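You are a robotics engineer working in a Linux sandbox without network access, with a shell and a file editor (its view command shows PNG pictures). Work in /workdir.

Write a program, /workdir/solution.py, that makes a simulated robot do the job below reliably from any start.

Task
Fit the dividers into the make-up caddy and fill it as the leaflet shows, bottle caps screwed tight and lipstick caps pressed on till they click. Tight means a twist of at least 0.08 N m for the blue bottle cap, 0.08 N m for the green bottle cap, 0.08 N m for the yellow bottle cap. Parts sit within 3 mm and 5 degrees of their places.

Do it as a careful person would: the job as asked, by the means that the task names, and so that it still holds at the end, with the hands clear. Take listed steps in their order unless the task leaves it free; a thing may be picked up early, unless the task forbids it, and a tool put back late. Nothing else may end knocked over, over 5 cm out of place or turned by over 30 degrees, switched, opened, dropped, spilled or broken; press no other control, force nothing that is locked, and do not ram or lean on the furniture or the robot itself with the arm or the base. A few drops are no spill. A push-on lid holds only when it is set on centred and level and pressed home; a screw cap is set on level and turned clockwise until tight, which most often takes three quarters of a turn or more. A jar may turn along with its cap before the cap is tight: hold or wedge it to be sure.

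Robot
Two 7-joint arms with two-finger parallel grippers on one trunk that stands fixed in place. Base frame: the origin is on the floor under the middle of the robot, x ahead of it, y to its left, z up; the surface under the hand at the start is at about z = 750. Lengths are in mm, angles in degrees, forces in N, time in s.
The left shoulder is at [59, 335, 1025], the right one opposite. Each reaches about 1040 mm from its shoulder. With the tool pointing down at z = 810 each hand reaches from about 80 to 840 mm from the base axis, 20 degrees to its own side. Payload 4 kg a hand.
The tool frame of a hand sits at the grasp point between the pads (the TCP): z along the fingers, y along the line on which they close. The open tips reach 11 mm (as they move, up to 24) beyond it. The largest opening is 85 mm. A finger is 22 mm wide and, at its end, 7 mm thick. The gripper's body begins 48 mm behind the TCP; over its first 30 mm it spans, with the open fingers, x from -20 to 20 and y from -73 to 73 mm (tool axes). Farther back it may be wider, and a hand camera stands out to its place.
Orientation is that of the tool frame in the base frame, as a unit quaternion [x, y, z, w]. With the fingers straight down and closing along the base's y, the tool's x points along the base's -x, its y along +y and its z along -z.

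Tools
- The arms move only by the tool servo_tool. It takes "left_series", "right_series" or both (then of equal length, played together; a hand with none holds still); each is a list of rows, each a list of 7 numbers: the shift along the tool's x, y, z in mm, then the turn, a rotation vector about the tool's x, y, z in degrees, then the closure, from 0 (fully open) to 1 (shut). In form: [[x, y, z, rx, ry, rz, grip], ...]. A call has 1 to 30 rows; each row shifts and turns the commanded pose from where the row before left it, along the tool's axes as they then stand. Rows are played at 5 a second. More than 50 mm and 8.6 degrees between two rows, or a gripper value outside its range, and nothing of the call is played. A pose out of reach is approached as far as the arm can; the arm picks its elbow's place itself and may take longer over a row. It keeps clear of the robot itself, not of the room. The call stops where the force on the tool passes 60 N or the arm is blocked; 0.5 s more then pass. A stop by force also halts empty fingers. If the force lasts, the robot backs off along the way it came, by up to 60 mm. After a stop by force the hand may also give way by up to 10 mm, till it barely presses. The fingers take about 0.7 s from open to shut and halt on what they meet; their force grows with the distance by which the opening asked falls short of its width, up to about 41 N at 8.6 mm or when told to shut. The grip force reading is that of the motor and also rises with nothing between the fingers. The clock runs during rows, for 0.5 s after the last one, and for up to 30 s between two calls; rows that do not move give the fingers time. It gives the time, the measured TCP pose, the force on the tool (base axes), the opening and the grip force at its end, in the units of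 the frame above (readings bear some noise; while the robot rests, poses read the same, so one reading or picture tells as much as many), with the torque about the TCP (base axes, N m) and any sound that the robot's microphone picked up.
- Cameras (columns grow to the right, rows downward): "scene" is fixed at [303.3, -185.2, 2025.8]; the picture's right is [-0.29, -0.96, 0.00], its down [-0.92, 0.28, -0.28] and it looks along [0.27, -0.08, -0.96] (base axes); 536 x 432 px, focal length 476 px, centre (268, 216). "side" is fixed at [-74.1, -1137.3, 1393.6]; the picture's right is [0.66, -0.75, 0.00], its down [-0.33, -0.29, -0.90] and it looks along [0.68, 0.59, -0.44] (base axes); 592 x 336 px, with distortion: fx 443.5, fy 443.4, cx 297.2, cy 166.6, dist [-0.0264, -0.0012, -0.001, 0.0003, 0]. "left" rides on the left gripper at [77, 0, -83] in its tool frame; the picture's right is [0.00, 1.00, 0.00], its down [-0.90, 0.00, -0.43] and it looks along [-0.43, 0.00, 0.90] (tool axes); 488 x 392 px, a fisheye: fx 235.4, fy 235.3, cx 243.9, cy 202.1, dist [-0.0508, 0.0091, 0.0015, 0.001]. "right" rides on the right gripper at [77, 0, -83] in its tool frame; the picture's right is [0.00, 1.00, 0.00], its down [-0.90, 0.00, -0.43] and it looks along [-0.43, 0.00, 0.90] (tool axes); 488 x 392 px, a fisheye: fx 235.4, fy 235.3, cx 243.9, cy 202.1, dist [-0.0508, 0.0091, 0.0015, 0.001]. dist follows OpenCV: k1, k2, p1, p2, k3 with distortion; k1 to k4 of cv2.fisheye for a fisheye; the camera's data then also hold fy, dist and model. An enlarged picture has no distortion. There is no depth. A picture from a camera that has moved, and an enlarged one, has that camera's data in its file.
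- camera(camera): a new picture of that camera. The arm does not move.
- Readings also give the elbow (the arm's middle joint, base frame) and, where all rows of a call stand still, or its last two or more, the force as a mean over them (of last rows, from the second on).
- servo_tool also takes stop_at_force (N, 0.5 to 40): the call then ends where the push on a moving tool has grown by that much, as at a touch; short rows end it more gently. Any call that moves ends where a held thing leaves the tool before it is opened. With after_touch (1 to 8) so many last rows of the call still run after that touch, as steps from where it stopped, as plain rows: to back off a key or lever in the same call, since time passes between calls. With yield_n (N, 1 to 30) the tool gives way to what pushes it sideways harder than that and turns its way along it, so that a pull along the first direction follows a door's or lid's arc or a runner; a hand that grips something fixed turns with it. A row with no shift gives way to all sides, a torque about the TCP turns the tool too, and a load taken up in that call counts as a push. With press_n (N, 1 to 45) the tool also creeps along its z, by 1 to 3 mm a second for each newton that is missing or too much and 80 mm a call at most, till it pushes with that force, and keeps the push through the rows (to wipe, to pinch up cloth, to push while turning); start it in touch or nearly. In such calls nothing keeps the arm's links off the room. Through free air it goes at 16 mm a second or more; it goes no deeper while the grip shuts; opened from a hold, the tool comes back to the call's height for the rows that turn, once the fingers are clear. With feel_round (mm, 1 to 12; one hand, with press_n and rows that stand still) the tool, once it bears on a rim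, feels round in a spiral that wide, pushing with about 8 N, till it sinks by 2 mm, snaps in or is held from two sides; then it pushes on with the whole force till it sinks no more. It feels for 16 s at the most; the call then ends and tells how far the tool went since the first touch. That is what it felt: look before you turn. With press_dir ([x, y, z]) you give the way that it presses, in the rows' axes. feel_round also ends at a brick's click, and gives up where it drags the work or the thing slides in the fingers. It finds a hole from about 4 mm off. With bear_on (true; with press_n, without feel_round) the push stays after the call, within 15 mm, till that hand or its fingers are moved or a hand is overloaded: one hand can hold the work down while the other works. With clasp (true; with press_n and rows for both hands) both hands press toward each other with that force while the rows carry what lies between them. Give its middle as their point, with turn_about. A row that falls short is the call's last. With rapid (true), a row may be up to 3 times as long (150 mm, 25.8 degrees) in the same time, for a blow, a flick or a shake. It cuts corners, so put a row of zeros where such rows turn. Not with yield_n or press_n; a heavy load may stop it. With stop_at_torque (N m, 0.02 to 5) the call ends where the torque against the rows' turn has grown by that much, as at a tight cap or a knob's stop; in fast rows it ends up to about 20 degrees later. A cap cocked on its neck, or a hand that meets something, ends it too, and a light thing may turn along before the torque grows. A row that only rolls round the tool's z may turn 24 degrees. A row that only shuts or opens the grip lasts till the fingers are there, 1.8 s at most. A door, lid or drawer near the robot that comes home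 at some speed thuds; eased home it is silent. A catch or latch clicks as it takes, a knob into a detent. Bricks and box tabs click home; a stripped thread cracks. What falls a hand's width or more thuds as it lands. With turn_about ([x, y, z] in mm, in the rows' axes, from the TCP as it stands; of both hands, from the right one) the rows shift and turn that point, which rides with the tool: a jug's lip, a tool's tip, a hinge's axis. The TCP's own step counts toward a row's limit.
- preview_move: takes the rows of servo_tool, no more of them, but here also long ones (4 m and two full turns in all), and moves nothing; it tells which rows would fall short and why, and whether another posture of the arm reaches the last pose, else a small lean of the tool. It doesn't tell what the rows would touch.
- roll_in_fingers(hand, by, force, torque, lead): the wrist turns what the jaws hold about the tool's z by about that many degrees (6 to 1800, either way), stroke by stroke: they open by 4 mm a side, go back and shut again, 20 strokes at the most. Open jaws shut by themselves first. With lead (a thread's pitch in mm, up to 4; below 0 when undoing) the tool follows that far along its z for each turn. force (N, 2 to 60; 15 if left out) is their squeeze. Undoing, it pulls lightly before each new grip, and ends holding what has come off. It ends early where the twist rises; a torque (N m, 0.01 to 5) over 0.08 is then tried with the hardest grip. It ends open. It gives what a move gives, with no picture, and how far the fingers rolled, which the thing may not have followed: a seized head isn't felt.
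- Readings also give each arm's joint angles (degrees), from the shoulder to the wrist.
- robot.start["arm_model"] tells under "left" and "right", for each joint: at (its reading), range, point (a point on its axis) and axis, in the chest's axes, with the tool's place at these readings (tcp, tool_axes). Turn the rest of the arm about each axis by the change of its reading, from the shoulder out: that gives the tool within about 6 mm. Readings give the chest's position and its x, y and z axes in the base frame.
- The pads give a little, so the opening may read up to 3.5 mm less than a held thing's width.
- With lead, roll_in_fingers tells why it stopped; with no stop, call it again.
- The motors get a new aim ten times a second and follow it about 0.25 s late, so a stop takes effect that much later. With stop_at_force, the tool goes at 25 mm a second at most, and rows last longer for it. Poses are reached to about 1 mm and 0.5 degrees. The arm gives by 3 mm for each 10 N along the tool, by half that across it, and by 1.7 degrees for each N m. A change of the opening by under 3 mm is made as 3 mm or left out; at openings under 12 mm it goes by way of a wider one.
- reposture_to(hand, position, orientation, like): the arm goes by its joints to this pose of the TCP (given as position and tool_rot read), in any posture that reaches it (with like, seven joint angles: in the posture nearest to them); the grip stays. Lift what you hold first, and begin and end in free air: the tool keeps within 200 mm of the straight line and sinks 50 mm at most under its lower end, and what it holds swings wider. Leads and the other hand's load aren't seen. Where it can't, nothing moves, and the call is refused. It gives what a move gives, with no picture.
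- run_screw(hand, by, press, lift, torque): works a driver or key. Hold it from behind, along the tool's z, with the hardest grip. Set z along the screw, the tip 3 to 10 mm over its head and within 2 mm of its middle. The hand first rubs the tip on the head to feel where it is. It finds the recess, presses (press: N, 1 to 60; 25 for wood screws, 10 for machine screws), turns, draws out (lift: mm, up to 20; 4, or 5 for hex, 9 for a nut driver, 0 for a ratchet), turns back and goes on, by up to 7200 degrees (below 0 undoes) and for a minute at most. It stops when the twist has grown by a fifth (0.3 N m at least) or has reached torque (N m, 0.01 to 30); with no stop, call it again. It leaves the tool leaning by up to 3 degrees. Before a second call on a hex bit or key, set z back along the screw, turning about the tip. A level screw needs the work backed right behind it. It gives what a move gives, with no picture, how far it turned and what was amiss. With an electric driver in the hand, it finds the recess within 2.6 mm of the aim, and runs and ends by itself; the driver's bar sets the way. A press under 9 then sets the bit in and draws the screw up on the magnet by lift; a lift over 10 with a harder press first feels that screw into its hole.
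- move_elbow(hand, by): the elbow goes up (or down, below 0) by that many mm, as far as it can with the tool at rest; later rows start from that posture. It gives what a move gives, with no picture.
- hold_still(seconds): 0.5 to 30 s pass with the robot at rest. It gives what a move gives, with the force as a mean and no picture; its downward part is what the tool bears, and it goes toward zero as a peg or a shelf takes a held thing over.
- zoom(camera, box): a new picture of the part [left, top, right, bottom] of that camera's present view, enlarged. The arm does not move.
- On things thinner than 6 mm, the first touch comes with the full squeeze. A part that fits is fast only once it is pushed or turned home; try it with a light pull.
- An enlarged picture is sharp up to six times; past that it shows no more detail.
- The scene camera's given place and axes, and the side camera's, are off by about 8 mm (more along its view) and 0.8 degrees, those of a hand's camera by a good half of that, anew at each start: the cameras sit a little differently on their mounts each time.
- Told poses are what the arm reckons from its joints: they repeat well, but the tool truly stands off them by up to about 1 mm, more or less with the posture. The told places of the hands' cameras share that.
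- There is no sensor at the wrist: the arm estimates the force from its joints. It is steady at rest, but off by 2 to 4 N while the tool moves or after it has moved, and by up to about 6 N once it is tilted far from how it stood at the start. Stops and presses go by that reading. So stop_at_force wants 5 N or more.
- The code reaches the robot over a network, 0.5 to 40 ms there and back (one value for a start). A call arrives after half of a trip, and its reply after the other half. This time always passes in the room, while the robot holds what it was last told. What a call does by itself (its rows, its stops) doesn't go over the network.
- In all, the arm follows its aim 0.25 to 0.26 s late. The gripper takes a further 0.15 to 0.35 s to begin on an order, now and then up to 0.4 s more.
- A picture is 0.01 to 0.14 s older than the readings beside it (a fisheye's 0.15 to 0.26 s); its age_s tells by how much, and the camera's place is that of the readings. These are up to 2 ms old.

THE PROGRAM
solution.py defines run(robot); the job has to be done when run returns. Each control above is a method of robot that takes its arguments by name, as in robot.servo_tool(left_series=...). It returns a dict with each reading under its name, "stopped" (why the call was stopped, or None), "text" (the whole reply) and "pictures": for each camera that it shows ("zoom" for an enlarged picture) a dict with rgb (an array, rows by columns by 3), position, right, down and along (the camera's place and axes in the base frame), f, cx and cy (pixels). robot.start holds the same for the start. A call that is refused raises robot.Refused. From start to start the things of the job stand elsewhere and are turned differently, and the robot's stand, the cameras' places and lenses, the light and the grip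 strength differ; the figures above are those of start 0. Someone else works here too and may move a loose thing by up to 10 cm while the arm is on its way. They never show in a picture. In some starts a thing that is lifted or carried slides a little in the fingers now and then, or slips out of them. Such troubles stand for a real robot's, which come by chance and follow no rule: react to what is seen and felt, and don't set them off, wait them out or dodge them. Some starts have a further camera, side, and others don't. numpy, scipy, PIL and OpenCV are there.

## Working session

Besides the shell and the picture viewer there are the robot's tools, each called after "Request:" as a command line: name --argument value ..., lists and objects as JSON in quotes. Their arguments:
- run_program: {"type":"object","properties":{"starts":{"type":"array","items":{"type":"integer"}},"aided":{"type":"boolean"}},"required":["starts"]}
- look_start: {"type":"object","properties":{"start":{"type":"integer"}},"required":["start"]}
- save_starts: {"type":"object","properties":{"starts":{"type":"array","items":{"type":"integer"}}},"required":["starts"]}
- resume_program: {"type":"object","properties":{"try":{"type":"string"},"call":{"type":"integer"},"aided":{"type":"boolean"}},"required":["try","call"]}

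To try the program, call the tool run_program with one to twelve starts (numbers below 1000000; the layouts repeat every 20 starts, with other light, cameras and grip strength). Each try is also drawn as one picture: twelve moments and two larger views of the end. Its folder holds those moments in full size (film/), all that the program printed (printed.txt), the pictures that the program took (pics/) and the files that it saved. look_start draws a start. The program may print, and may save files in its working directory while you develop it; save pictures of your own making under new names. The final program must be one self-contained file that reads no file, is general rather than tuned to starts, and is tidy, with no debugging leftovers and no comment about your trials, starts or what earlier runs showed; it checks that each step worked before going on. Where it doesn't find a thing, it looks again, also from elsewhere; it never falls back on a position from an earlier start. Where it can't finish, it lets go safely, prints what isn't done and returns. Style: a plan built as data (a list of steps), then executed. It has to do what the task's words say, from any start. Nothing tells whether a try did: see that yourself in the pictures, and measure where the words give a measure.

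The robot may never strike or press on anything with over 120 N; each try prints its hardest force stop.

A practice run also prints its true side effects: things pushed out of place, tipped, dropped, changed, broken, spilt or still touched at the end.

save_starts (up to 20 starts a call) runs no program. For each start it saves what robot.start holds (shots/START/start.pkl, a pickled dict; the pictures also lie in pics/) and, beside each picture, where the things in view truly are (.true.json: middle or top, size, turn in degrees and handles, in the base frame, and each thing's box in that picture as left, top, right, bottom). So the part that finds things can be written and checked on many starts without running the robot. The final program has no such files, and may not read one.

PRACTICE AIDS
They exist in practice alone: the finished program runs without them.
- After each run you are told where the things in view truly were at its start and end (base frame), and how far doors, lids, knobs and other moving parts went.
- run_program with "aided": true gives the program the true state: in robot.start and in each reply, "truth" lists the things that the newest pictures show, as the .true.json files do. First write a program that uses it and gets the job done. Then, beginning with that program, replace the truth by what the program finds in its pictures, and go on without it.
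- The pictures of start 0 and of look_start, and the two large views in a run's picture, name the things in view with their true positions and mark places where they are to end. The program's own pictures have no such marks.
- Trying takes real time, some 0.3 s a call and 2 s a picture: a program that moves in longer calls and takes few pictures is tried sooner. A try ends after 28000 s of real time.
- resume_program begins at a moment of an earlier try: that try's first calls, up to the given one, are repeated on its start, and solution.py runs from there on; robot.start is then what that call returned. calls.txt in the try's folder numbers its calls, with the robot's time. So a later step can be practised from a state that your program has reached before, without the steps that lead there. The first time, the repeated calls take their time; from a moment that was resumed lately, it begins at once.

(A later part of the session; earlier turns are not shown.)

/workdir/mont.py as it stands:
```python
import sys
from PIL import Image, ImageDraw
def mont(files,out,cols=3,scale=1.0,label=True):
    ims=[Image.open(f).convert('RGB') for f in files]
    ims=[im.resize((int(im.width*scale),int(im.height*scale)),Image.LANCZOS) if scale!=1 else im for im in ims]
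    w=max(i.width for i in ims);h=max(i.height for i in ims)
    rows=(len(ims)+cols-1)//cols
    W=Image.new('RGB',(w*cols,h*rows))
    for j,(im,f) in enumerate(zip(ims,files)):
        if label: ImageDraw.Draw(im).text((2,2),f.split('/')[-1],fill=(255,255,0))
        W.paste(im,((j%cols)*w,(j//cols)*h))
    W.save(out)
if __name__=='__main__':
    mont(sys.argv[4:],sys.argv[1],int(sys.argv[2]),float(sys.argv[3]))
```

Request:
run_program --starts '[0]'

```text
start 0: the program ran to its end; ended at 22 s after 28 calls; force stops 0; side effects: none; picture: runs/005_start0/film.png
truly, at the start (base frame, mm): cream make-up caddy middle [613.0, -8.0, 775.0], turned 97.0 degrees; long pink divider middle [756.0, 247.0, 780.0], turned -93.0 degrees; short pink divider middle [754.0, 199.0, 780.0], turned -93.0 degrees; short pink divider middle [752.0, 151.0, 780.0], turned -93.0 degrees; red lipstick middle [545.0, 282.0, 791.0], turned -18.0 degrees; orange lipstick middle [620.0, 112.0, 791.0], turned -112.0 degrees; purple lipstick middle [780.0, -51.0, 791.0], turned -65.0 degrees; blue lotion bottle middle [786.0, -302.0, 792.0], turned 108.0 degrees; green lotion bottle middle [547.0, -312.0, 792.0], turned -108.0 degrees; yellow lotion bottle middle [694.0, -87.0, 792.0], turned -90.0 degrees; red lipstick cap middle [693.0, -371.0, 773.0], turned 135.0 degrees; orange lipstick cap middle [647.0, -211.0, 773.0], turned -115.0 degrees; purple lipstick cap middle [559.0, -380.0, 773.0], turned 82.0 degrees; blue bottle cap middle [709.0, -155.0, 766.0], turned -21.0 degrees; green bottle cap middle [584.0, 189.0, 766.0], turned -168.0 degrees; yellow bottle cap middle [753.0, -211.0, 766.0], turned 115.0 degrees
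truly, at the end (base frame, mm): cream make-up caddy middle [613.0, -8.0, 775.0], turned 97.0 degrees; long pink divider middle [756.0, 247.0, 780.0], turned -93.0 degrees; short pink divider middle [754.0, 199.0, 780.0], turned -93.0 degrees; short pink divider middle [752.0, 151.0, 780.0], turned -93.0 degrees; red lipstick middle [545.0, 282.0, 791.0], turned -18.0 degrees; orange lipstick middle [620.0, 112.0, 791.0], turned -112.0 degrees; purple lipstick middle [780.0, -51.0, 791.0], turned -65.0 degrees; blue lotion bottle middle [786.0, -302.0, 792.0], turned 108.0 degrees; green lotion bottle middle [547.0, -312.0, 792.0], turned -108.0 degrees; yellow lotion bottle middle [694.0, -87.0, 792.0], turned -90.0 degrees; red lipstick cap middle [693.0, -371.0, 773.0], turned 135.0 degrees; orange lipstick cap middle [647.0, -211.0, 773.0], turned -115.0 degrees; purple lipstick cap middle [559.0, -380.0, 773.0], turned 82.0 degrees; blue bottle cap middle [709.0, -155.0, 766.0], turned -21.0 degrees; green bottle cap middle [584.0, 189.0, 766.0], turned -168.0 degrees; yellow bottle cap middle [753.0, -211.0, 766.0], turned 115.0 degrees
array([-0.0042,  0.4297, -0.903 ]), 'f': 303.1, 'cx': 243.6, 'cy': 393.6} (488, 488, 3)
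servo 1.63 9.9 None [] [ 1.4 -0.1 -0.6] [ 0.03  0.33 -0.92]
cam 0.78 taken ['stopped', 'text', 'taken', 'pictures']
zoom 0.65 3.18 times; it has an f, cx and cy of its own {'along': array([ 0.585 , -0.0053, -0.8111]), 'f': 747.8, 'cx': 247.3, 'cy': 181.5} (488, 488, 3)
servo 1.71 13.1 None [] [-1.  -0.1  0. ] [0.   0.16 0.65]
cam 1.03 taken ['stopped', 'text', 'taken', 'pictures']
zoom 0.65 1.85 times; it has an f, cx and cy of its own {'along': array([-0.0041,  0.4318, -0.902 ]), 'f': 435.0, 'cx': 293.0, 'cy': 110.4} (488, 488, 3)
servo 0.92 14.7 None [] [ 4.7 13.6 -0.4] [ -0.43 -25.13   0.5 ]
cam 0.76 taken ['stopped', 'text', 'taken', 'pictures']
zoom 0.61 2.29 times; it has an f, cx and cy of its own {'along': array([ 0.0046,  0.647 , -0.7625]), 'f': 538.8, 'cx': 310.6, 'cy': 296.5} (488, 488, 3)
servo 1.33 17.2 None [] [-0.3  1.3  0.6] [-0.08 -0.13 -0.23]
cam 0.72 taken ['stopped', 'text', 'taken', 'pictures']
zoom 0.58 3.22 times; it has an f, cx and cy of its own {'along': array([ 0.0021,  0.9082, -0.4185]), 'f': 758.5, 'cx': 243.4, 'cy': 266.6} (488, 488, 3)
time: 17.2
left_position: [544.7, 221.3, 860.6]
left_tool_rot: [-0.663, 0.666, 0.241, 0.241]
left_ft_force: [1.8, -0.5, -2.0]
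left_moment: [0.34, 0.29, 0.03]
left_grip_width: 85.1
left_grasp_force: 0.0
left_joint angles: [31.4, 50.7, -1.5, 77.2, 34.7, 78.7, 42.4]
left_elbow: [339.9, 165.0, 1291.0]
right_position: [444.1, -313.8, 1090.0]
right_tool_rot: [0.001, 1.0, 0.001, 0.0]
right_ft_force: [-2.2, 1.7, 0.7]
right_moment: [-0.25, -0.2, 0.04]
right_grip_width: 85.1
right_grasp_force: 0.0
right_joint angles: [-49.5, 31.2, -86.0, 85.8, 31.1, 91.4, 144.9]
right_elbow: [189.9, -499.0, 1387.9]
left joints allow a turn about the tool's z of: [150.0, -290.0]
chest position: [0.2, 0.0, 1024.6]
chest axes: [[1.0, 0.0, 0.0], [0.0, 1.0, 0.0], [0.0, 0.0, 1.0]]
servo 1.54 20.0 None [] [-0.1  0.2 -0.4] [-0.11 -0.01  0.04]
cam 0.89 taken ['stopped', 'text', 'taken', 'pictures']
zoom 0.63 2.65 times; it has an f, cx and cy of its own {'along': array([ 0.9101, -0.0013, -0.4144]), 'f': 624.8, 'cx': 246.9, 'cy': 335.1} (488, 488, 3)
servo 1.09 21.9 None [] [0.9 0.1 0.9] [-0.04 -0.12 -0.11]
cam 0.78 taken ['stopped', 'text', 'taken', 'pictures']
zoom 0.55 4.18 times; it has an f, cx and cy of its own {'along': array([ 9.094e-01,  1.000e-04, -4.160e-01]), 'f': 984.3, 'cx': 150.2, 'cy': 546.9} (488, 488, 3)
every row is in reach
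```

```bash
cd /workdir; python3 mont.py v/m.png 3 1.2 $(ls runs/005_start0/pics/*zoom*.png);  python3 mont.py v/m2.png 3 1 $(ls runs/005_start0/pics/*left.png runs/005_start0/pics/*right.png | grep -v 000_)
```

```text
(no output)
```

View /workdir/v/m.png

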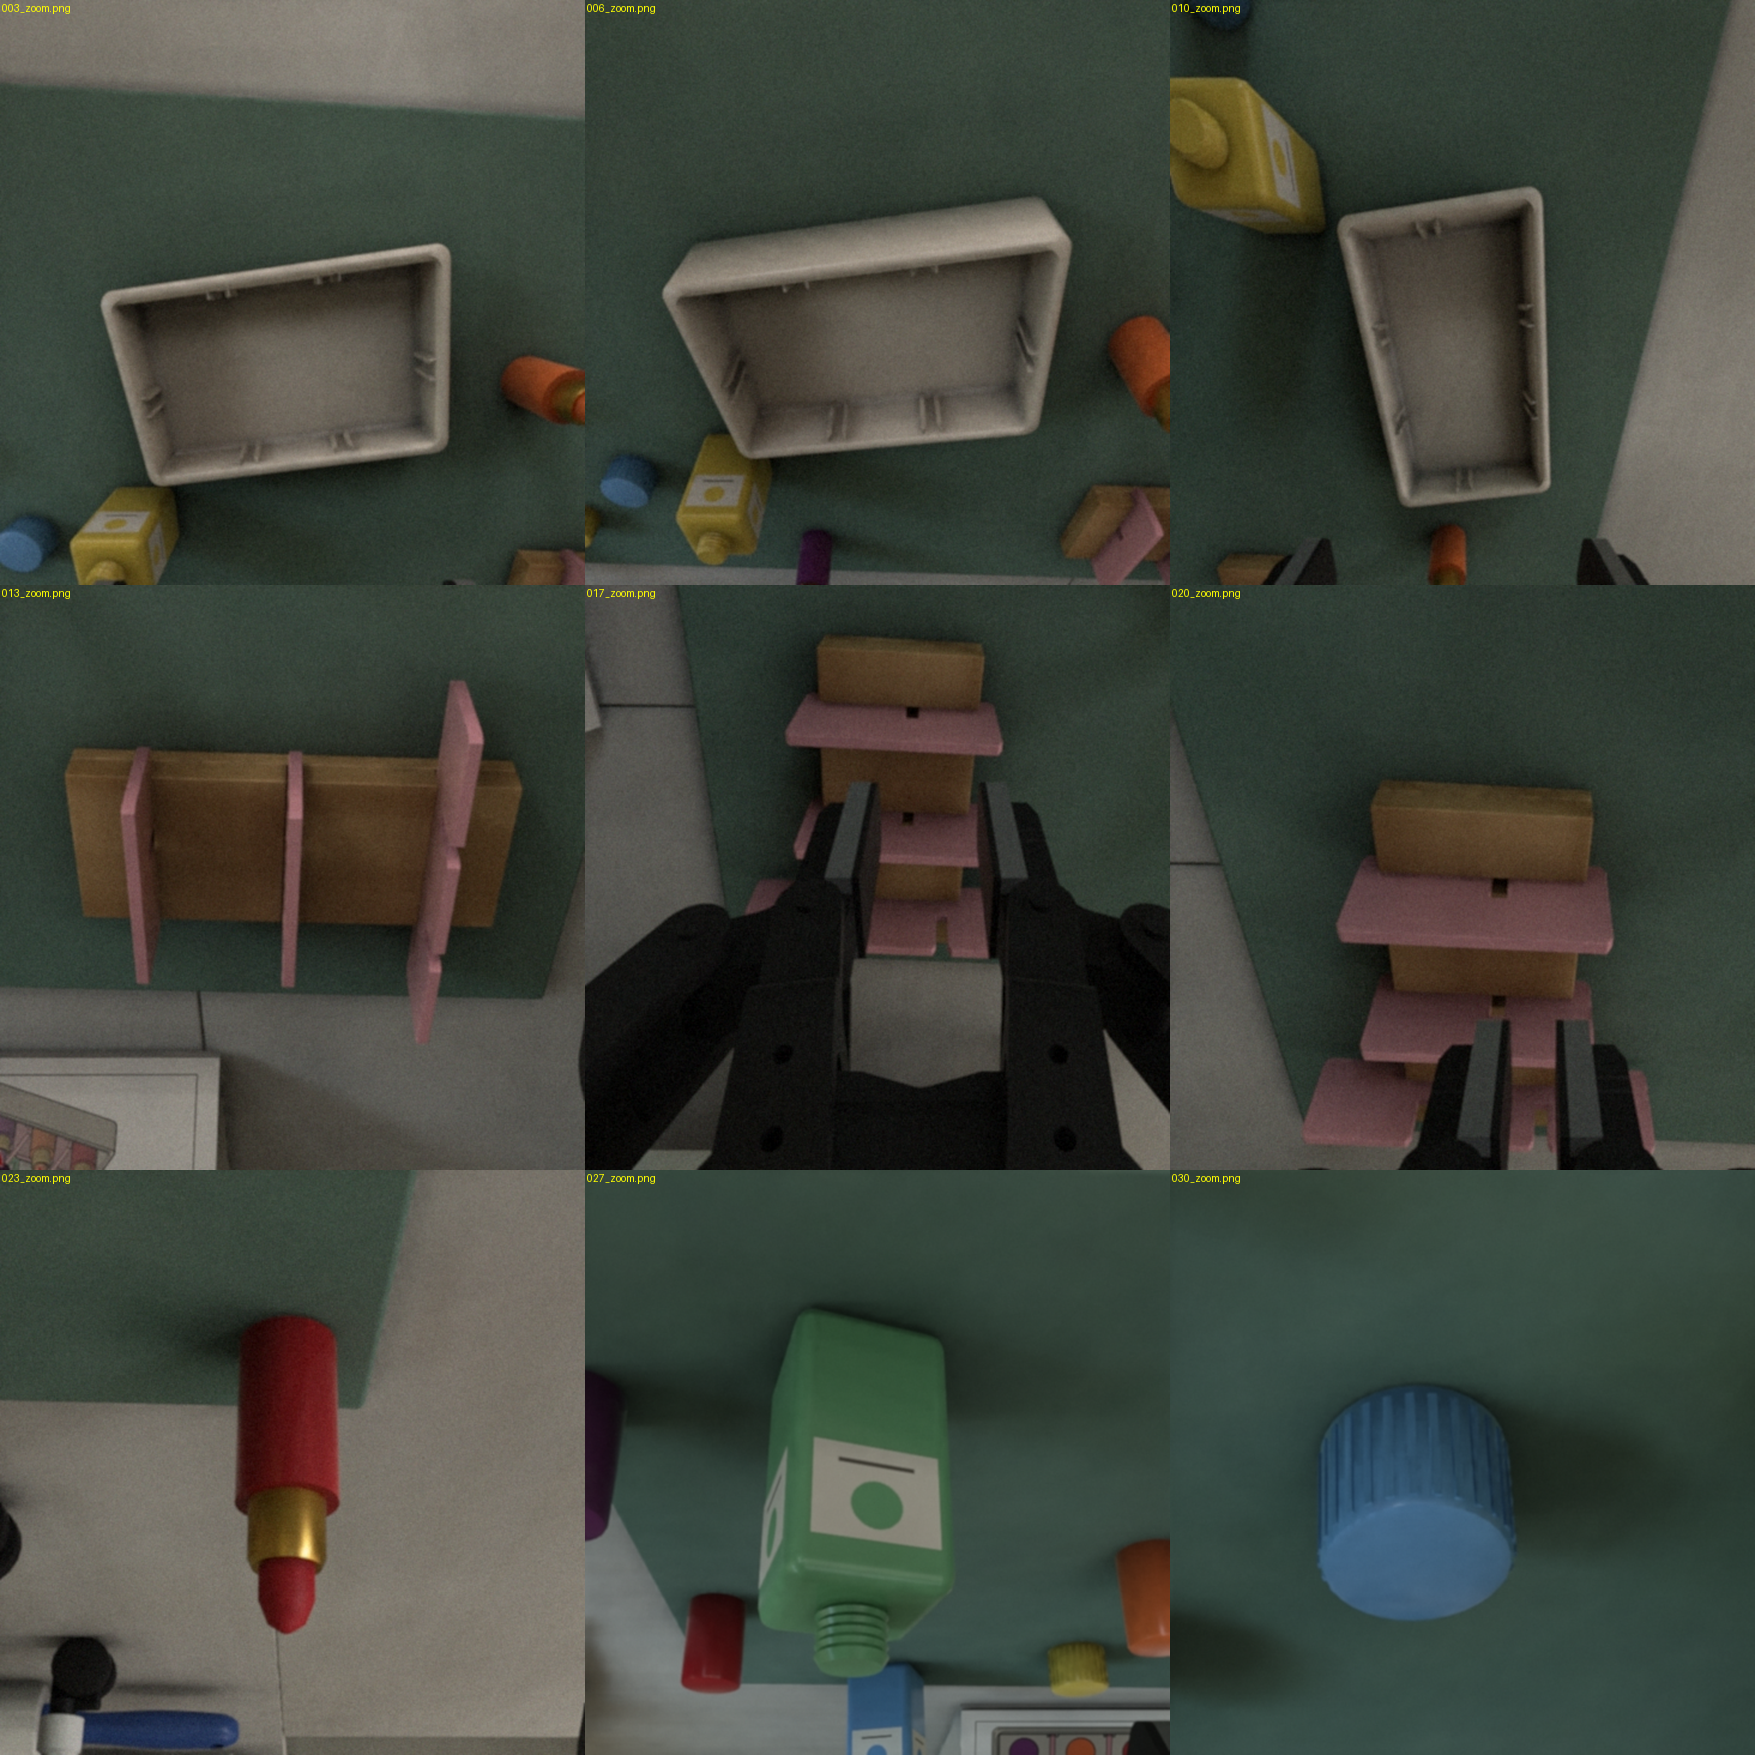

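```bash
cd /workdir; cat > dev.py <<'E'
import json,cv2,numpy as np
from PIL import Image
def load(f):
    d=json.load(open(f[:-4]+'.json'))
    for k in ('position','right','down','along','dist'):
        if k in d: d[k]=np.array(d[k],float)
    d['rgb']=np.array(Image.open(f).convert('RGB'))
    return d
def proj(c,P):
    d=np.asarray(P,float)-c['position']; x,y,z=d@c['right'],d@c['down'],d@c['along']
    if c.get('model')=='fisheye':
        r=np.hypot(x,y)+1e-9;th=np.arctan2(r,z);k=c['dist'];td=th*(1+k[0]*th**2+k[1]*th**4+k[2]*th**6+k[3]*th**8)
        return np.stack([c['cx']+c['f']*td*x/r,c['cy']+c['fy']*td*y/r],-1)
    return np.stack([c['cx']+c['f']*x/z,c['cy']+c['f']*y/z],-1)
def rect(c,o,ex,ey,w,h,s):
    u,v=np.meshgrid((np.arange(int(w*s))+.5)/s-w/2,(np.arange(int(h*s))+.5)/s-h/2)
    P=np.array(o)+u[...,None]*np.array(ex)+v[...,None]*np.array(ey)
    m=proj(c,P).astype(np.float32)
    return cv2.remap(c['rgb'],m[...,0]-.5,m[...,1]-.5,cv2.INTER_CUBIC)
def grid(im,s,step=10,gain=1.6):
    im=np.clip(im*gain,0,255).astype(np.uint8).copy();h,w=im.shape[:2]
    for k in range(-30,31):
        x=int(w/2+k*step*s);y=int(h/2+k*step*s)
        for yy in range(0,h,6): 
            if 0<=x<w: im[yy,x]=(0,255,255) if k else (255,0,0)
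        for xx in range(0,w,6): 
            if 0<=y<h: im[y,xx]=(0,255,255) if k else (255,0,0)
    return im
E
python3 - <<'E'
from dev import *
c=load('runs/004_start0/pics/009_zoom.png')
im=cv2.resize(c['rgb'],None,fx=3,fy=3,interpolation=cv2.INTER_CUBIC)
# outer edge lines by hand -> homography
g=cv2.cvtColor(c['rgb'],cv2.COLOR_RGB2GRAY)
Image.fromarray(np.clip(im*1.6,0,255).astype(np.uint8)[100:1100]).save('v/a.png')
c=load('runs/005_start0/pics/003_zoom.png')
a=np.radians(97);ex=[np.cos(a),np.sin(a),0];ey=[np.sin(a),-np.cos(a),0]
Image.fromarray(grid(rect(c,[613,-8,794],ex,ey,170,110,8),8)).save('v/b.png')
E
```

```text
(no output)
```

View /workdir/v/a.png

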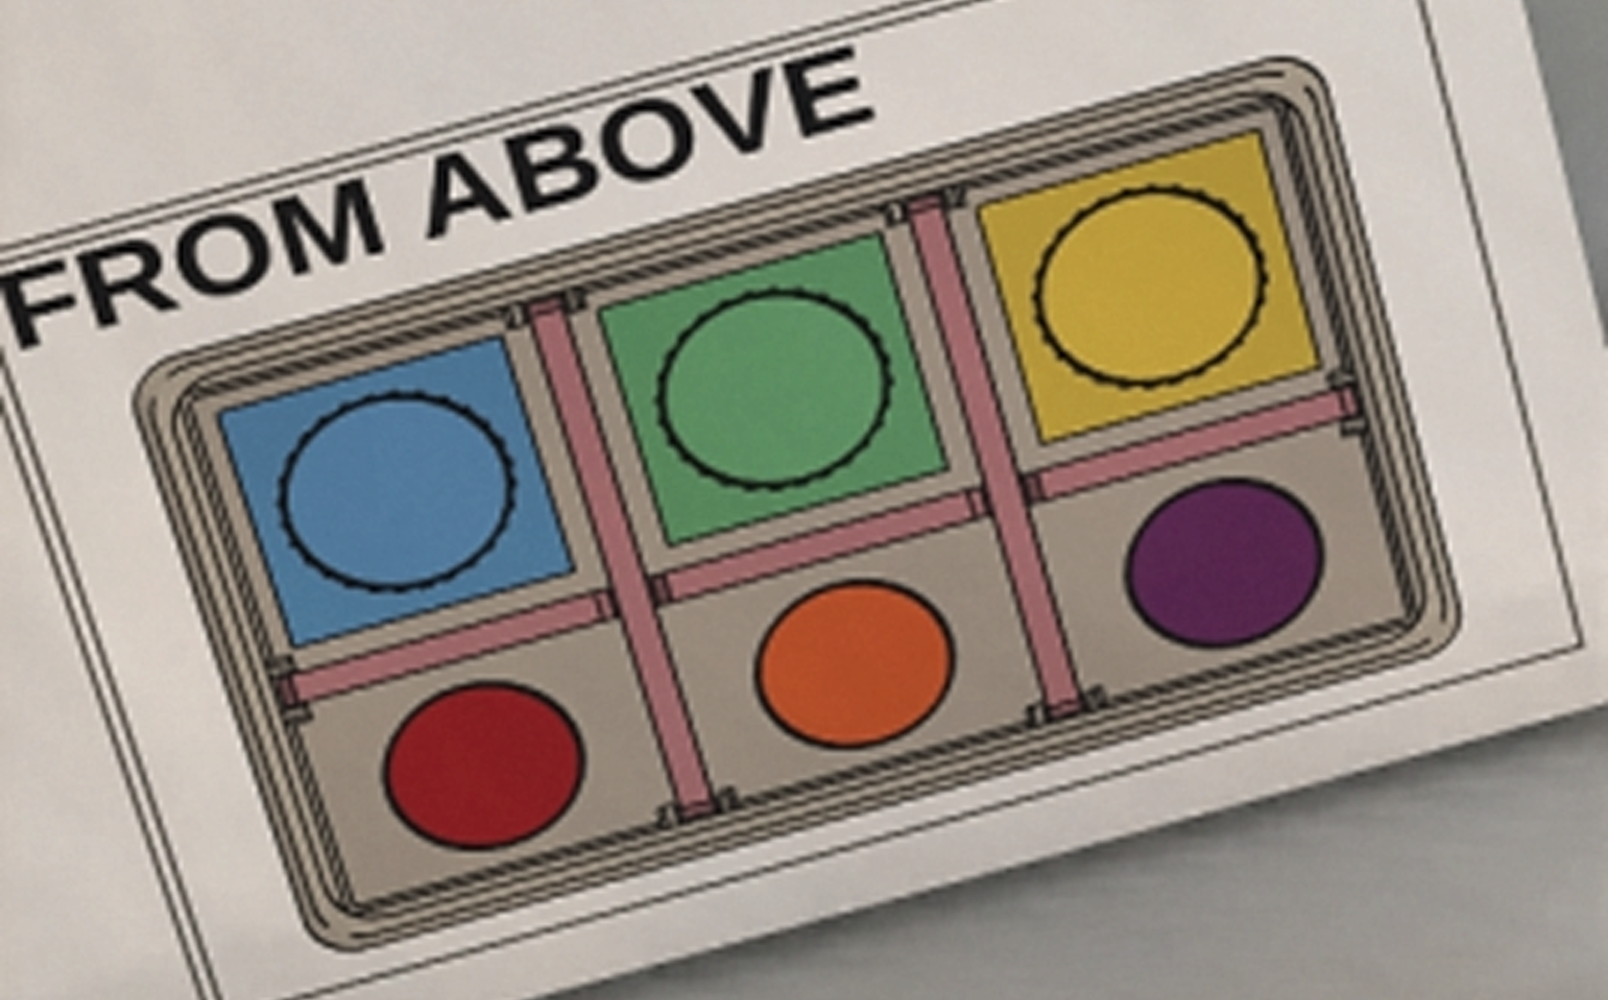

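View /workdir/v/b.png

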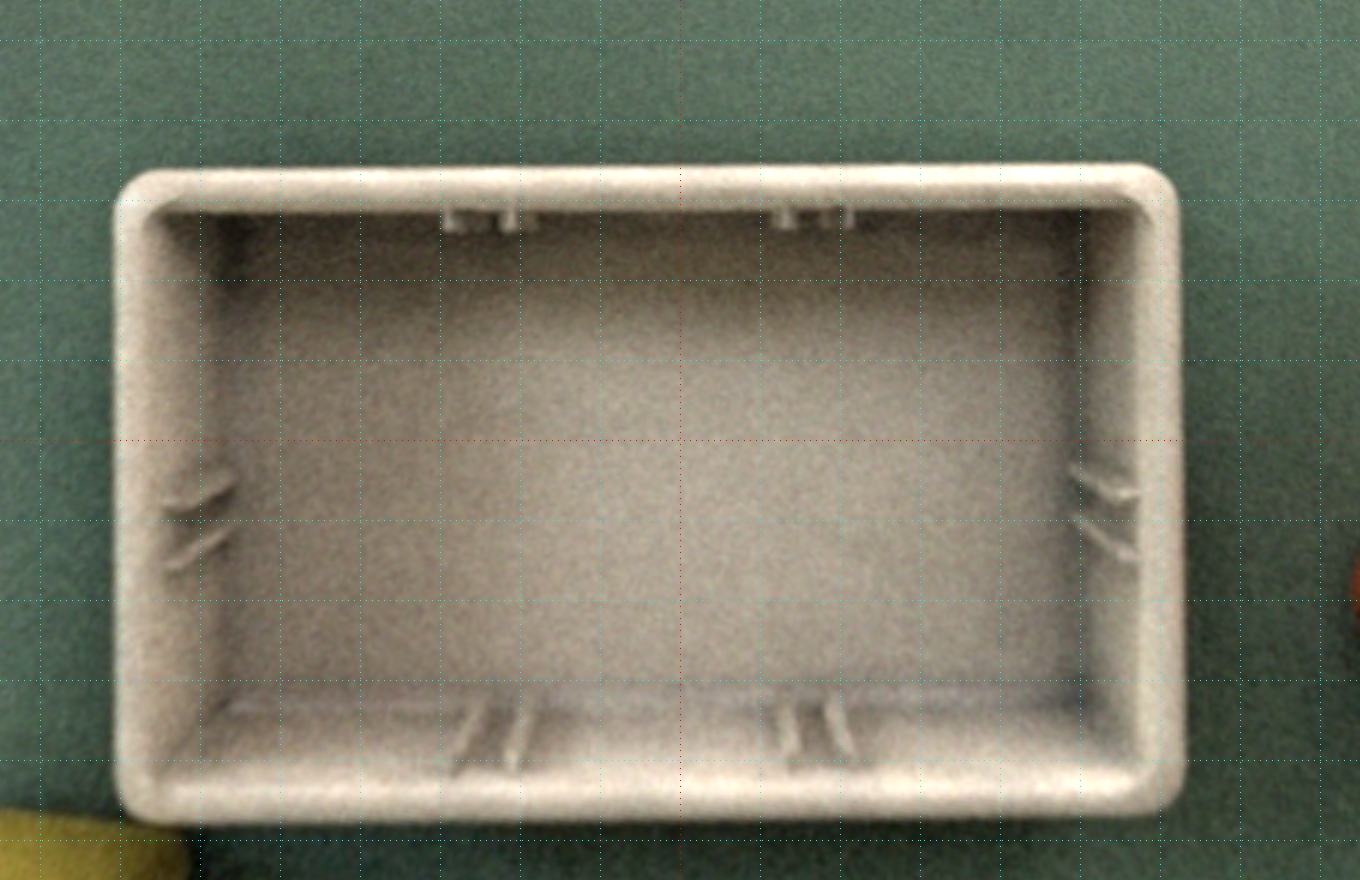

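```bash
cd /workdir; python3 - <<'E'
from dev import *
c=load('runs/004_start0/pics/009_zoom.png')
im=cv2.resize(c['rgb'],None,fx=3,fy=3,interpolation=cv2.INTER_CUBIC)[100:1100]
g=cv2.cvtColor(im,cv2.COLOR_RGB2GRAY).astype(np.float32)
from scipy.ndimage import map_coordinates
def line(a,b):
    a=np.array(a,float);b=np.array(b,float);d=(b-a)/np.linalg.norm(b-a);n=np.array([-d[1],d[0]]);pts=[]
    for t in np.linspace(0,1,60):
        p=a+t*(b-a);s=np.arange(-6,6,.25);v=map_coordinates(g,[(p[1]+s*n[1]),(p[0]+s*n[0])],order=3);pts.append(p+s[v.argmin()]*n)
    vx,vy,x,y=cv2.fitLine(np.float32(pts),cv2.DIST_HUBER,0,.01,.01).ravel()
    return np.cross([x,y,1],[x+vx*100,y+vy*100,1])
T=line((200,347),(1240,63));R=line((1333,115),(1455,570));B=line((400,944),(1400,669));L=line((142,432),(296,900))
X=lambda a,b:(np.cross(a,b)[:2]/np.cross(a,b)[2])
src=np.float32([X(T,L),X(T,R),X(B,R),X(B,L)]);print(src)
s=10
dst=np.float32([[-69,-42],[69,-42],[69,42],[-69,42]])*s+[750,480]
H=cv2.getPerspectiveTransform(src,dst.astype(np.float32))
o=cv2.warpPerspective(im,H,(1500,960),flags=cv2.INTER_CUBIC)
Image.fromarray(grid(o,10)).save('v/a.png')
hsv=cv2.cvtColor(o,cv2.COLOR_RGB2HSV)
for name,h0,h1,s0 in (('blue',100,110,90),('green',55,72,70),('yel',20,28,140),('red',175,181,160),('or',5,10,170),('pur',148,162,110),('pink',172,180,60)):
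    m=((hsv[...,0]>=h0)&(hsv[...,0]<=h1)&(hsv[...,1]>s0)&((hsv[...,1]<120)|(name!='pink'))).astype(np.uint8)
    m=cv2.morphologyEx(m,cv2.MORPH_OPEN,np.ones((7,7)))
    n,l,st,ce=cv2.connectedComponentsWithStats(m)
    for k in range(1,n):
        if st[k,4]>5000: print(name,(st[k,0]-750)/s,(st[k,0]+st[k,2]-750)/s,(st[k,1]-480)/s,(st[k,1]+st[k,3]-480)/s,((ce[k]-[750,480])/s).round(2))
E
```

```text
[[ 122.93568   371.1607  ]
 [1314.2137     47.873936]
 [1467.7692    644.14087 ]
 [ 318.57394   960.1693  ]]
blue -60.5 -27.6 -33.4 -0.6 [-44.11 -17.08]
green -16.3 16.4 -33.4 -0.6 [ -0.05 -17.07]
yel 27.5 60.8 -33.6 -0.3 [ 44.06 -17.  ]
red -55.0 -33.3 11.2 32.6 [-44.02  21.93]
or -11.2 11.2 10.8 33.3 [ 0.06 22.03]
pur 33.1 55.1 11.1 33.2 [44.08 22.12]
pink 20.0 24.8 -17.3 19.8 [22.01  1.65]
```

View /workdir/v/a.png

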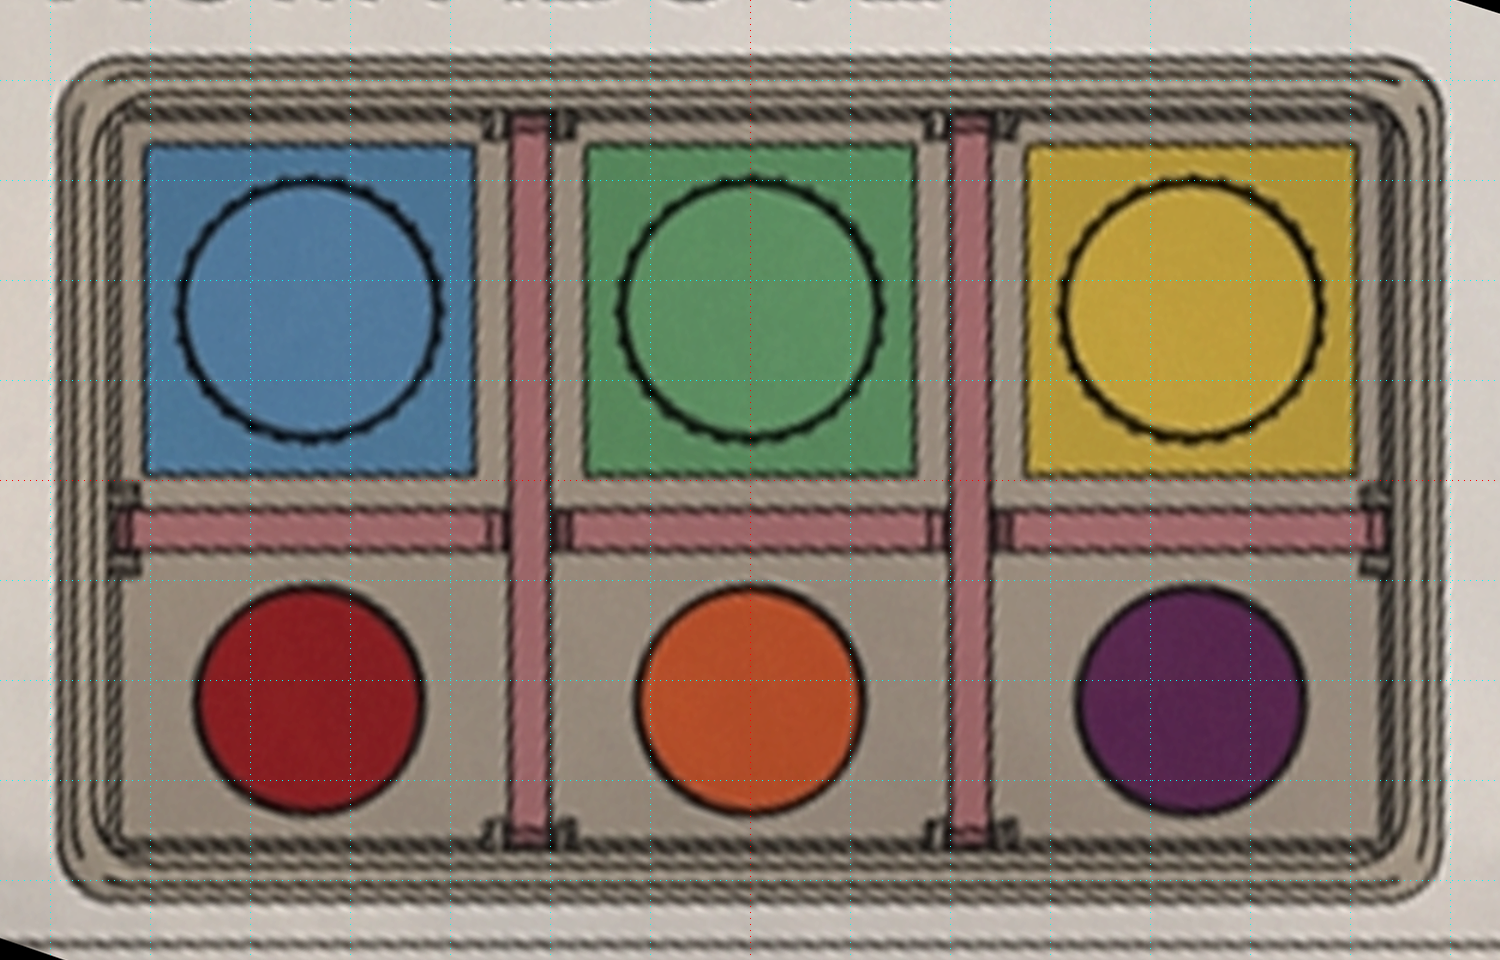

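```bash
cd /workdir; cat > solution.py <<'E'
import numpy as np, time
from scipy.spatial.transform import Rotation as Rot
def ori(yaw,tilt=0):
    return Rot.from_euler('z',yaw,degrees=True)*Rot.from_quat([0,1,0,0])*Rot.from_euler('y',tilt,degrees=True)
class R:
    def __init__(s,robot): s.r=robot; s.last=robot.start; s.g={'left':0,'right':0}; s.yt={'left':(0,0),'right':(0,0)}
    def pose(s,h): return np.array(s.last[h+'_position']),Rot.from_quat(s.last[h+'_tool_rot'])
    def rows(s,h,rows,**kw):
        rows=[[float(x) for x in r] for r in rows]
        for k in range(0,len(rows),30):
            s.last=s.r.servo_tool(**{h+'_series':rows[k:k+30]},**kw)
    def go(s,h,p,yaw,tilt=0,g=None,step=40,**kw):
        p0,q0=s.pose(h); p=np.array(p,float); y0,t0=s.yt[h]
        if g is not None: s.g[h]=g
        n=int(max(1,np.ceil(np.linalg.norm(p-p0)/step),np.ceil(np.hypot(yaw-y0,tilt-t0)/7)))
        rows=[];qq=q0
        for i in range(1,n+1):
            q=ori(y0+(yaw-y0)*i/n,t0+(tilt-t0)*i/n)
            rows.append(list(qq.inv().apply((p-p0)/n))+list((qq.inv()*q).as_rotvec(degrees=True))+[s.g[h]])
            qq=q
        rows+=[[0]*6+[s.g[h]]]*3
        s.rows(h,rows,**kw); s.yt[h]=(yaw,tilt)
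        s.err(h,p,q,'go')
    def err(s,h,p,q,tag):
        print(tag,h,s.last['time'],s.last['stopped'],np.round(s.pose(h)[0]-p,1),np.round((q.inv()*s.pose(h)[1]).as_rotvec(degrees=True),2),s.last[h+'_joint angles'],s.last[h+'_grip_width'],s.last[h+'_ft_force'])
def run(robot):
    a=R(robot);h='left'
    P=np.array([400,50,900.])
    a.go(h,P,90)
    for i in range(2):
        a.last=robot.hold_still(seconds=0.5); a.err(h,P,ori(90),'hold')
    for i in range(2):
        a.rows(h,[[0]*7]*2); a.err(h,P,ori(90),'zero')
    for i in range(6):
        a.rows(h,[[0.3,0,0,0,0,0,0],[0]*7,[0]*7]); a.err(h,P,ori(90),'0.3')
    for g in (.2,.4,.6,.8,.9,1,0):
        a.rows(h,[[0]*6+[g]]); print(g,a.last['time'],a.last[h+'_grip_width'],a.last[h+'_grasp_force'])
    for yaw in (0,180,270,300): a.go(h,[400,0,850],yaw)
    a.go(h,[700,250,850],300);a.go(h,[700,250,850],0);a.go(h,[500,400,850],0);a.go(h,[500,400,850],300)
    a.go(h,[350,350,950],180)
    h='right'
    for yaw in (0,180,300): a.go(h,[400,0,850],yaw)
    a.go(h,[700,-250,850],300);a.go(h,[700,-250,850],0);a.go(h,[500,-400,900],0);a.go(h,[500,-400,900],300)
    print(list(a.last.keys()))
E
python3 - <<'E'
from dev import *
import pickle
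W=Image.new('RGB',(1800,1200))
for i in range(20):
    s=pickle.load(open(f'shots/{i}/start.pkl','rb'))
    cam='side'
    c=s['pictures'][cam]
    im=c['rgb'];hsv=cv2.cvtColor(im,cv2.COLOR_RGB2HSV)
    c=s['pictures']['scene' if i not in (2,5) else 'side']
    u,v=proj(c,[900,0,830]);u=int(u);v=int(v)
    cr=Image.fromarray(np.clip(c['rgb']*1.5,0,255).astype(np.uint8)).crop((u-90,v-75,u+90,v+75)).resize((360,300),Image.BICUBIC)
    W.paste(cr,((i%5)*360,(i//5)*300))
W.save('v/a.png')
E
```

```text
(no output)
```

Request:
run_program --starts '[0]' --aided true

```text
start 0: the program crashed; ended at 78 s after 32 calls; force stops 0; side effects: none; picture: runs/006_start0/film.png
truly, at the start (base frame, mm): cream make-up caddy middle [613.0, -8.0, 775.0], turned 97.0 degrees; long pink divider middle [756.0, 247.0, 780.0], turned -93.0 degrees; short pink divider middle [754.0, 199.0, 780.0], turned -93.0 degrees; short pink divider middle [752.0, 151.0, 780.0], turned -93.0 degrees; red lipstick middle [545.0, 282.0, 791.0], turned -18.0 degrees; orange lipstick middle [620.0, 112.0, 791.0], turned -112.0 degrees; purple lipstick middle [780.0, -51.0, 791.0], turned -65.0 degrees; blue lotion bottle middle [786.0, -302.0, 792.0], turned 108.0 degrees; green lotion bottle middle [547.0, -312.0, 792.0], turned -108.0 degrees; yellow lotion bottle middle [694.0, -87.0, 792.0], turned -90.0 degrees; red lipstick cap middle [693.0, -371.0, 773.0], turned 135.0 degrees; orange lipstick cap middle [647.0, -211.0, 773.0], turned -115.0 degrees; purple lipstick cap middle [559.0, -380.0, 773.0], turned 82.0 degrees; blue bottle cap middle [709.0, -155.0, 766.0], turned -21.0 degrees; green bottle cap middle [584.0, 189.0, 766.0], turned -168.0 degrees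; yellow bottle cap middle [753.0, -211.0, 766.0], turned 115.0 degrees
truly, at the end (base frame, mm): cream make-up caddy middle [613.0, -8.0, 775.0], turned 97.0 degrees; long pink divider middle [756.0, 247.0, 780.0], turned -93.0 degrees; short pink divider middle [754.0, 199.0, 780.0], turned -93.0 degrees; short pink divider middle [752.0, 151.0, 780.0], turned -93.0 degrees; red lipstick middle [545.0, 282.0, 791.0], turned -18.0 degrees; orange lipstick middle [620.0, 112.0, 791.0], turned -112.0 degrees; purple lipstick middle [780.0, -51.0, 791.0], turned -65.0 degrees; blue lotion bottle middle [786.0, -302.0, 792.0], turned 108.0 degrees; green lotion bottle middle [547.0, -312.0, 792.0], turned -108.0 degrees; yellow lotion bottle middle [694.0, -87.0, 792.0], turned -90.0 degrees; red lipstick cap middle [693.0, -371.0, 773.0], turned 135.0 degrees; orange lipstick cap middle [647.0, -211.0, 773.0], turned -115.0 degrees; purple lipstick cap middle [559.0, -380.0, 773.0], turned 82.0 degrees; blue bottle cap middle [709.0, -155.0, 766.0], turned -21.0 degrees; green bottle cap middle [584.0, 189.0, 766.0], turned -168.0 degrees; yellow bottle cap middle [753.0, -211.0, 766.0], turned 115.0 degrees
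4, 1.2, -2.0]
0.3 left 14.5 None [ 0.5 -1.9  0.9] [ 0.16 -0.   -0.  ] [23.5, 29.1, -23.2, 99.6, 13.9, 54.0, 37.6] 85.1 [0.3, 1.2, -1.9]
0.2 15.8 68.3 0.0
0.4 17.2 51.2 0.0
0.6 18.3 34.3 0.0
0.8 19.6 17.2 0.1
0.9 20.8 8.2 0.0
1 21.9 0.0 33.1
0 23.6 85.1 0.2
go left 27.4 None [-0.2 -0.  -0.3] [ 0.    0.34 -0.23] [17.3, 43.2, -43.8, 95.9, 34.8, 55.6, 106.1] 85.1 [0.8, 0.8, -0.7]
go left 33.7 None [ 0.   0.3 -0.3] [0.   0.11 0.34] [46.6, 34.7, 3.9, 97.5, -2.9, 47.8, -41.1] 85.1 [1.0, -0.3, 0.2]
go left 37.4 None [-0.7  0.4 -0.2] [-0.08 -0.08 -0.  ] [62.3, 36.6, 28.2, 98.3, -21.4, 50.4, -115.0] 85.1 [0.5, 0.1, 0.5]
go left 39.5 None [-0.2 -0.2  0.2] [ 0.06  0.1  -0.16] [67.0, 38.3, 36.1, 98.1, -27.4, 52.8, -139.9] 85.1 [0.0, -0.8, -0.4]
go left 42.7 None [0.1 0.  0.3] [ 0.1  -0.06  0.  ] [19.6, 58.0, 33.0, 53.9, -28.6, 74.9, -112.4] 85.1 [1.0, 0.4, 1.1]
go left 53.0 None [ 0.4 -0.4  0.2] [ 0.   -0.11  0.23] [-3.8, 59.0, -29.6, 52.5, 26.2, 73.8, 160.0] 85.1 [2.2, 0.4, 0.9]
go left 55.5 None [0.5 0.6 0.6] [ 0.   -0.11  0.23] [-32.4, 37.2, -35.2, 102.0, 27.3, 49.4, 164.8] 85.1 [0.7, -0.8, -1.7]
go left 65.8 None [0.5 0.5 0.7] [-0.1   0.06 -0.41] [21.2, 38.1, 46.5, 104.1, -34.1, 52.7, -79.7] 85.1 [0.6, -1.8, 0.4]
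go left 70.5 None [ 0.5  0.  -0.3] [-0.23 -0.34  0.23] [18.0, 4.9, 24.4, 121.4, -2.7, 54.4, 8.0] 85.1 [1.1, 0.1, -0.8]
go right 73.6 None [-0.5  0.1 -0.2] [0.   0.   0.11] [11.0, 49.2, -57.5, 96.0, 46.5, 61.8, 96.7] 85.1 [-1.4, -0.1, 0.5]
go right 77.9 None [-0.5 -0.1 -0.4] [-0.25 -0.25 78.8 ] [10.7, 92.9, -117.2, 95.7, 90.0, 117.3, 175.3] 85.1 [-1.9, 0.5, 1.2]
Traceback (most recent call last):
  File "solution.py", line 42, in run
    for yaw in (0,180,300): a.go(h,[400,0,850],yaw)
                            ~~~~^^^^^^^^^^^^^^^^^^^
  File "solution.py", line 22, in go
    s.rows(h,rows,**kw); s.yt[h]=(yaw,tilt)
    ~~~~~~^^^^^^^^^^^^^
  File "solution.py", line 11, in rows
    s.last=s.r.servo_tool(**{h+'_series':rows[k:k+30]},**kw)
           ~~~~~~~~~~~~~~^^^^^^^^^^^^^^^^^^^^^^^^^^^^^^^^^^^
Refused: row 1 steps farther than a row can; nothing moved
```

View /workdir/v/a.png

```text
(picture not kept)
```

```bash
cd /workdir; head -22 runs/006_start0/printed.txt
```

```text
go left 3.8 None [0.  0.4 0.9] [ 0.16 -0.   -0.16] [23.3, 29.0, -23.2, 99.9, 13.8, 53.8, 37.8] 85.1 [0.3, 0.0, -1.7]
hold left 4.8 None [0.  0.3 1. ] [ 0.16 -0.   -0.  ] [23.3, 28.9, -23.3, 99.9, 13.8, 53.8, 37.8] 85.1 [0.4, 0.1, -1.8]
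hold left 5.8 None [0.  0.3 0.9] [ 0.16 -0.   -0.  ] [23.3, 28.9, -23.3, 99.9, 13.8, 53.8, 37.8] 85.1 [0.3, 0.0, -1.6]
zero left 6.8 None [0.  0.3 0.9] [ 0.16 -0.   -0.  ] [23.3, 28.9, -23.3, 99.9, 13.8, 53.8, 37.8] 85.1 [0.3, 0.0, -1.7]
zero left 7.7 None [0.  0.3 0.9] [ 0.16 -0.   -0.  ] [23.3, 28.9, -23.3, 99.9, 13.8, 53.8, 37.8] 85.1 [0.4, 0.0, -1.8]
0.3 left 8.8 None [0.  0.3 0.9] [ 0.16 -0.   -0.  ] [23.3, 28.9, -23.3, 99.9, 13.8, 53.8, 37.8] 85.1 [0.2, 0.1, -1.6]
0.3 left 10.0 None [-0.3 -0.6  0.9] [ 0.16 -0.   -0.  ] [23.4, 29.0, -23.3, 99.8, 13.8, 53.8, 37.7] 85.1 [-0.3, 0.1, -1.9]
0.3 left 11.1 None [-0.3 -0.5  0.9] [ 0.16 -0.   -0.  ] [23.4, 29.0, -23.3, 99.8, 13.8, 53.8, 37.7] 85.1 [-0.4, 0.2, -1.7]
0.3 left 12.2 None [-0.3 -0.6  0.9] [ 0.16 -0.   -0.  ] [23.4, 29.0, -23.3, 99.8, 13.8, 53.8, 37.7] 85.1 [-0.3, 0.1, -1.7]
0.3 left 13.4 None [ 0.5 -1.9  0.9] [ 0.16 -0.   -0.  ] [23.5, 29.1, -23.2, 99.6, 13.9, 54.0, 37.6] 85.1 [0.4, 1.2, -2.0]
0.3 left 14.5 None [ 0.5 -1.9  0.9] [ 0.16 -0.   -0.  ] [23.5, 29.1, -23.2, 99.6, 13.9, 54.0, 37.6] 85.1 [0.3, 1.2, -1.9]
0.2 15.8 68.3 0.0
0.4 17.2 51.2 0.0
0.6 18.3 34.3 0.0
0.8 19.6 17.2 0.1
0.9 20.8 8.2 0.0
1 21.9 0.0 33.1
0 23.6 85.1 0.2
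go left 27.4 None [-0.2 -0.  -0.3] [ 0.    0.34 -0.23] [17.3, 43.2, -43.8, 95.9, 34.8, 55.6, 106.1] 85.1 [0.8, 0.8, -0.7]
go left 33.7 None [ 0.   0.3 -0.3] [0.   0.11 0.34] [46.6, 34.7, 3.9, 97.5, -2.9, 47.8, -41.1] 85.1 [1.0, -0.3, 0.2]
go left 37.4 None [-0.7  0.4 -0.2] [-0.08 -0.08 -0.  ] [62.3, 36.6, 28.2, 98.3, -21.4, 50.4, -115.0] 85.1 [0.5, 0.1, 0.5]
go left 39.5 None [-0.2 -0.2  0.2] [ 0.06  0.1  -0.16] [67.0, 38.3, 36.1, 98.1, -27.4, 52.8, -139.9] 85.1 [0.0, -0.8, -0.4]
```

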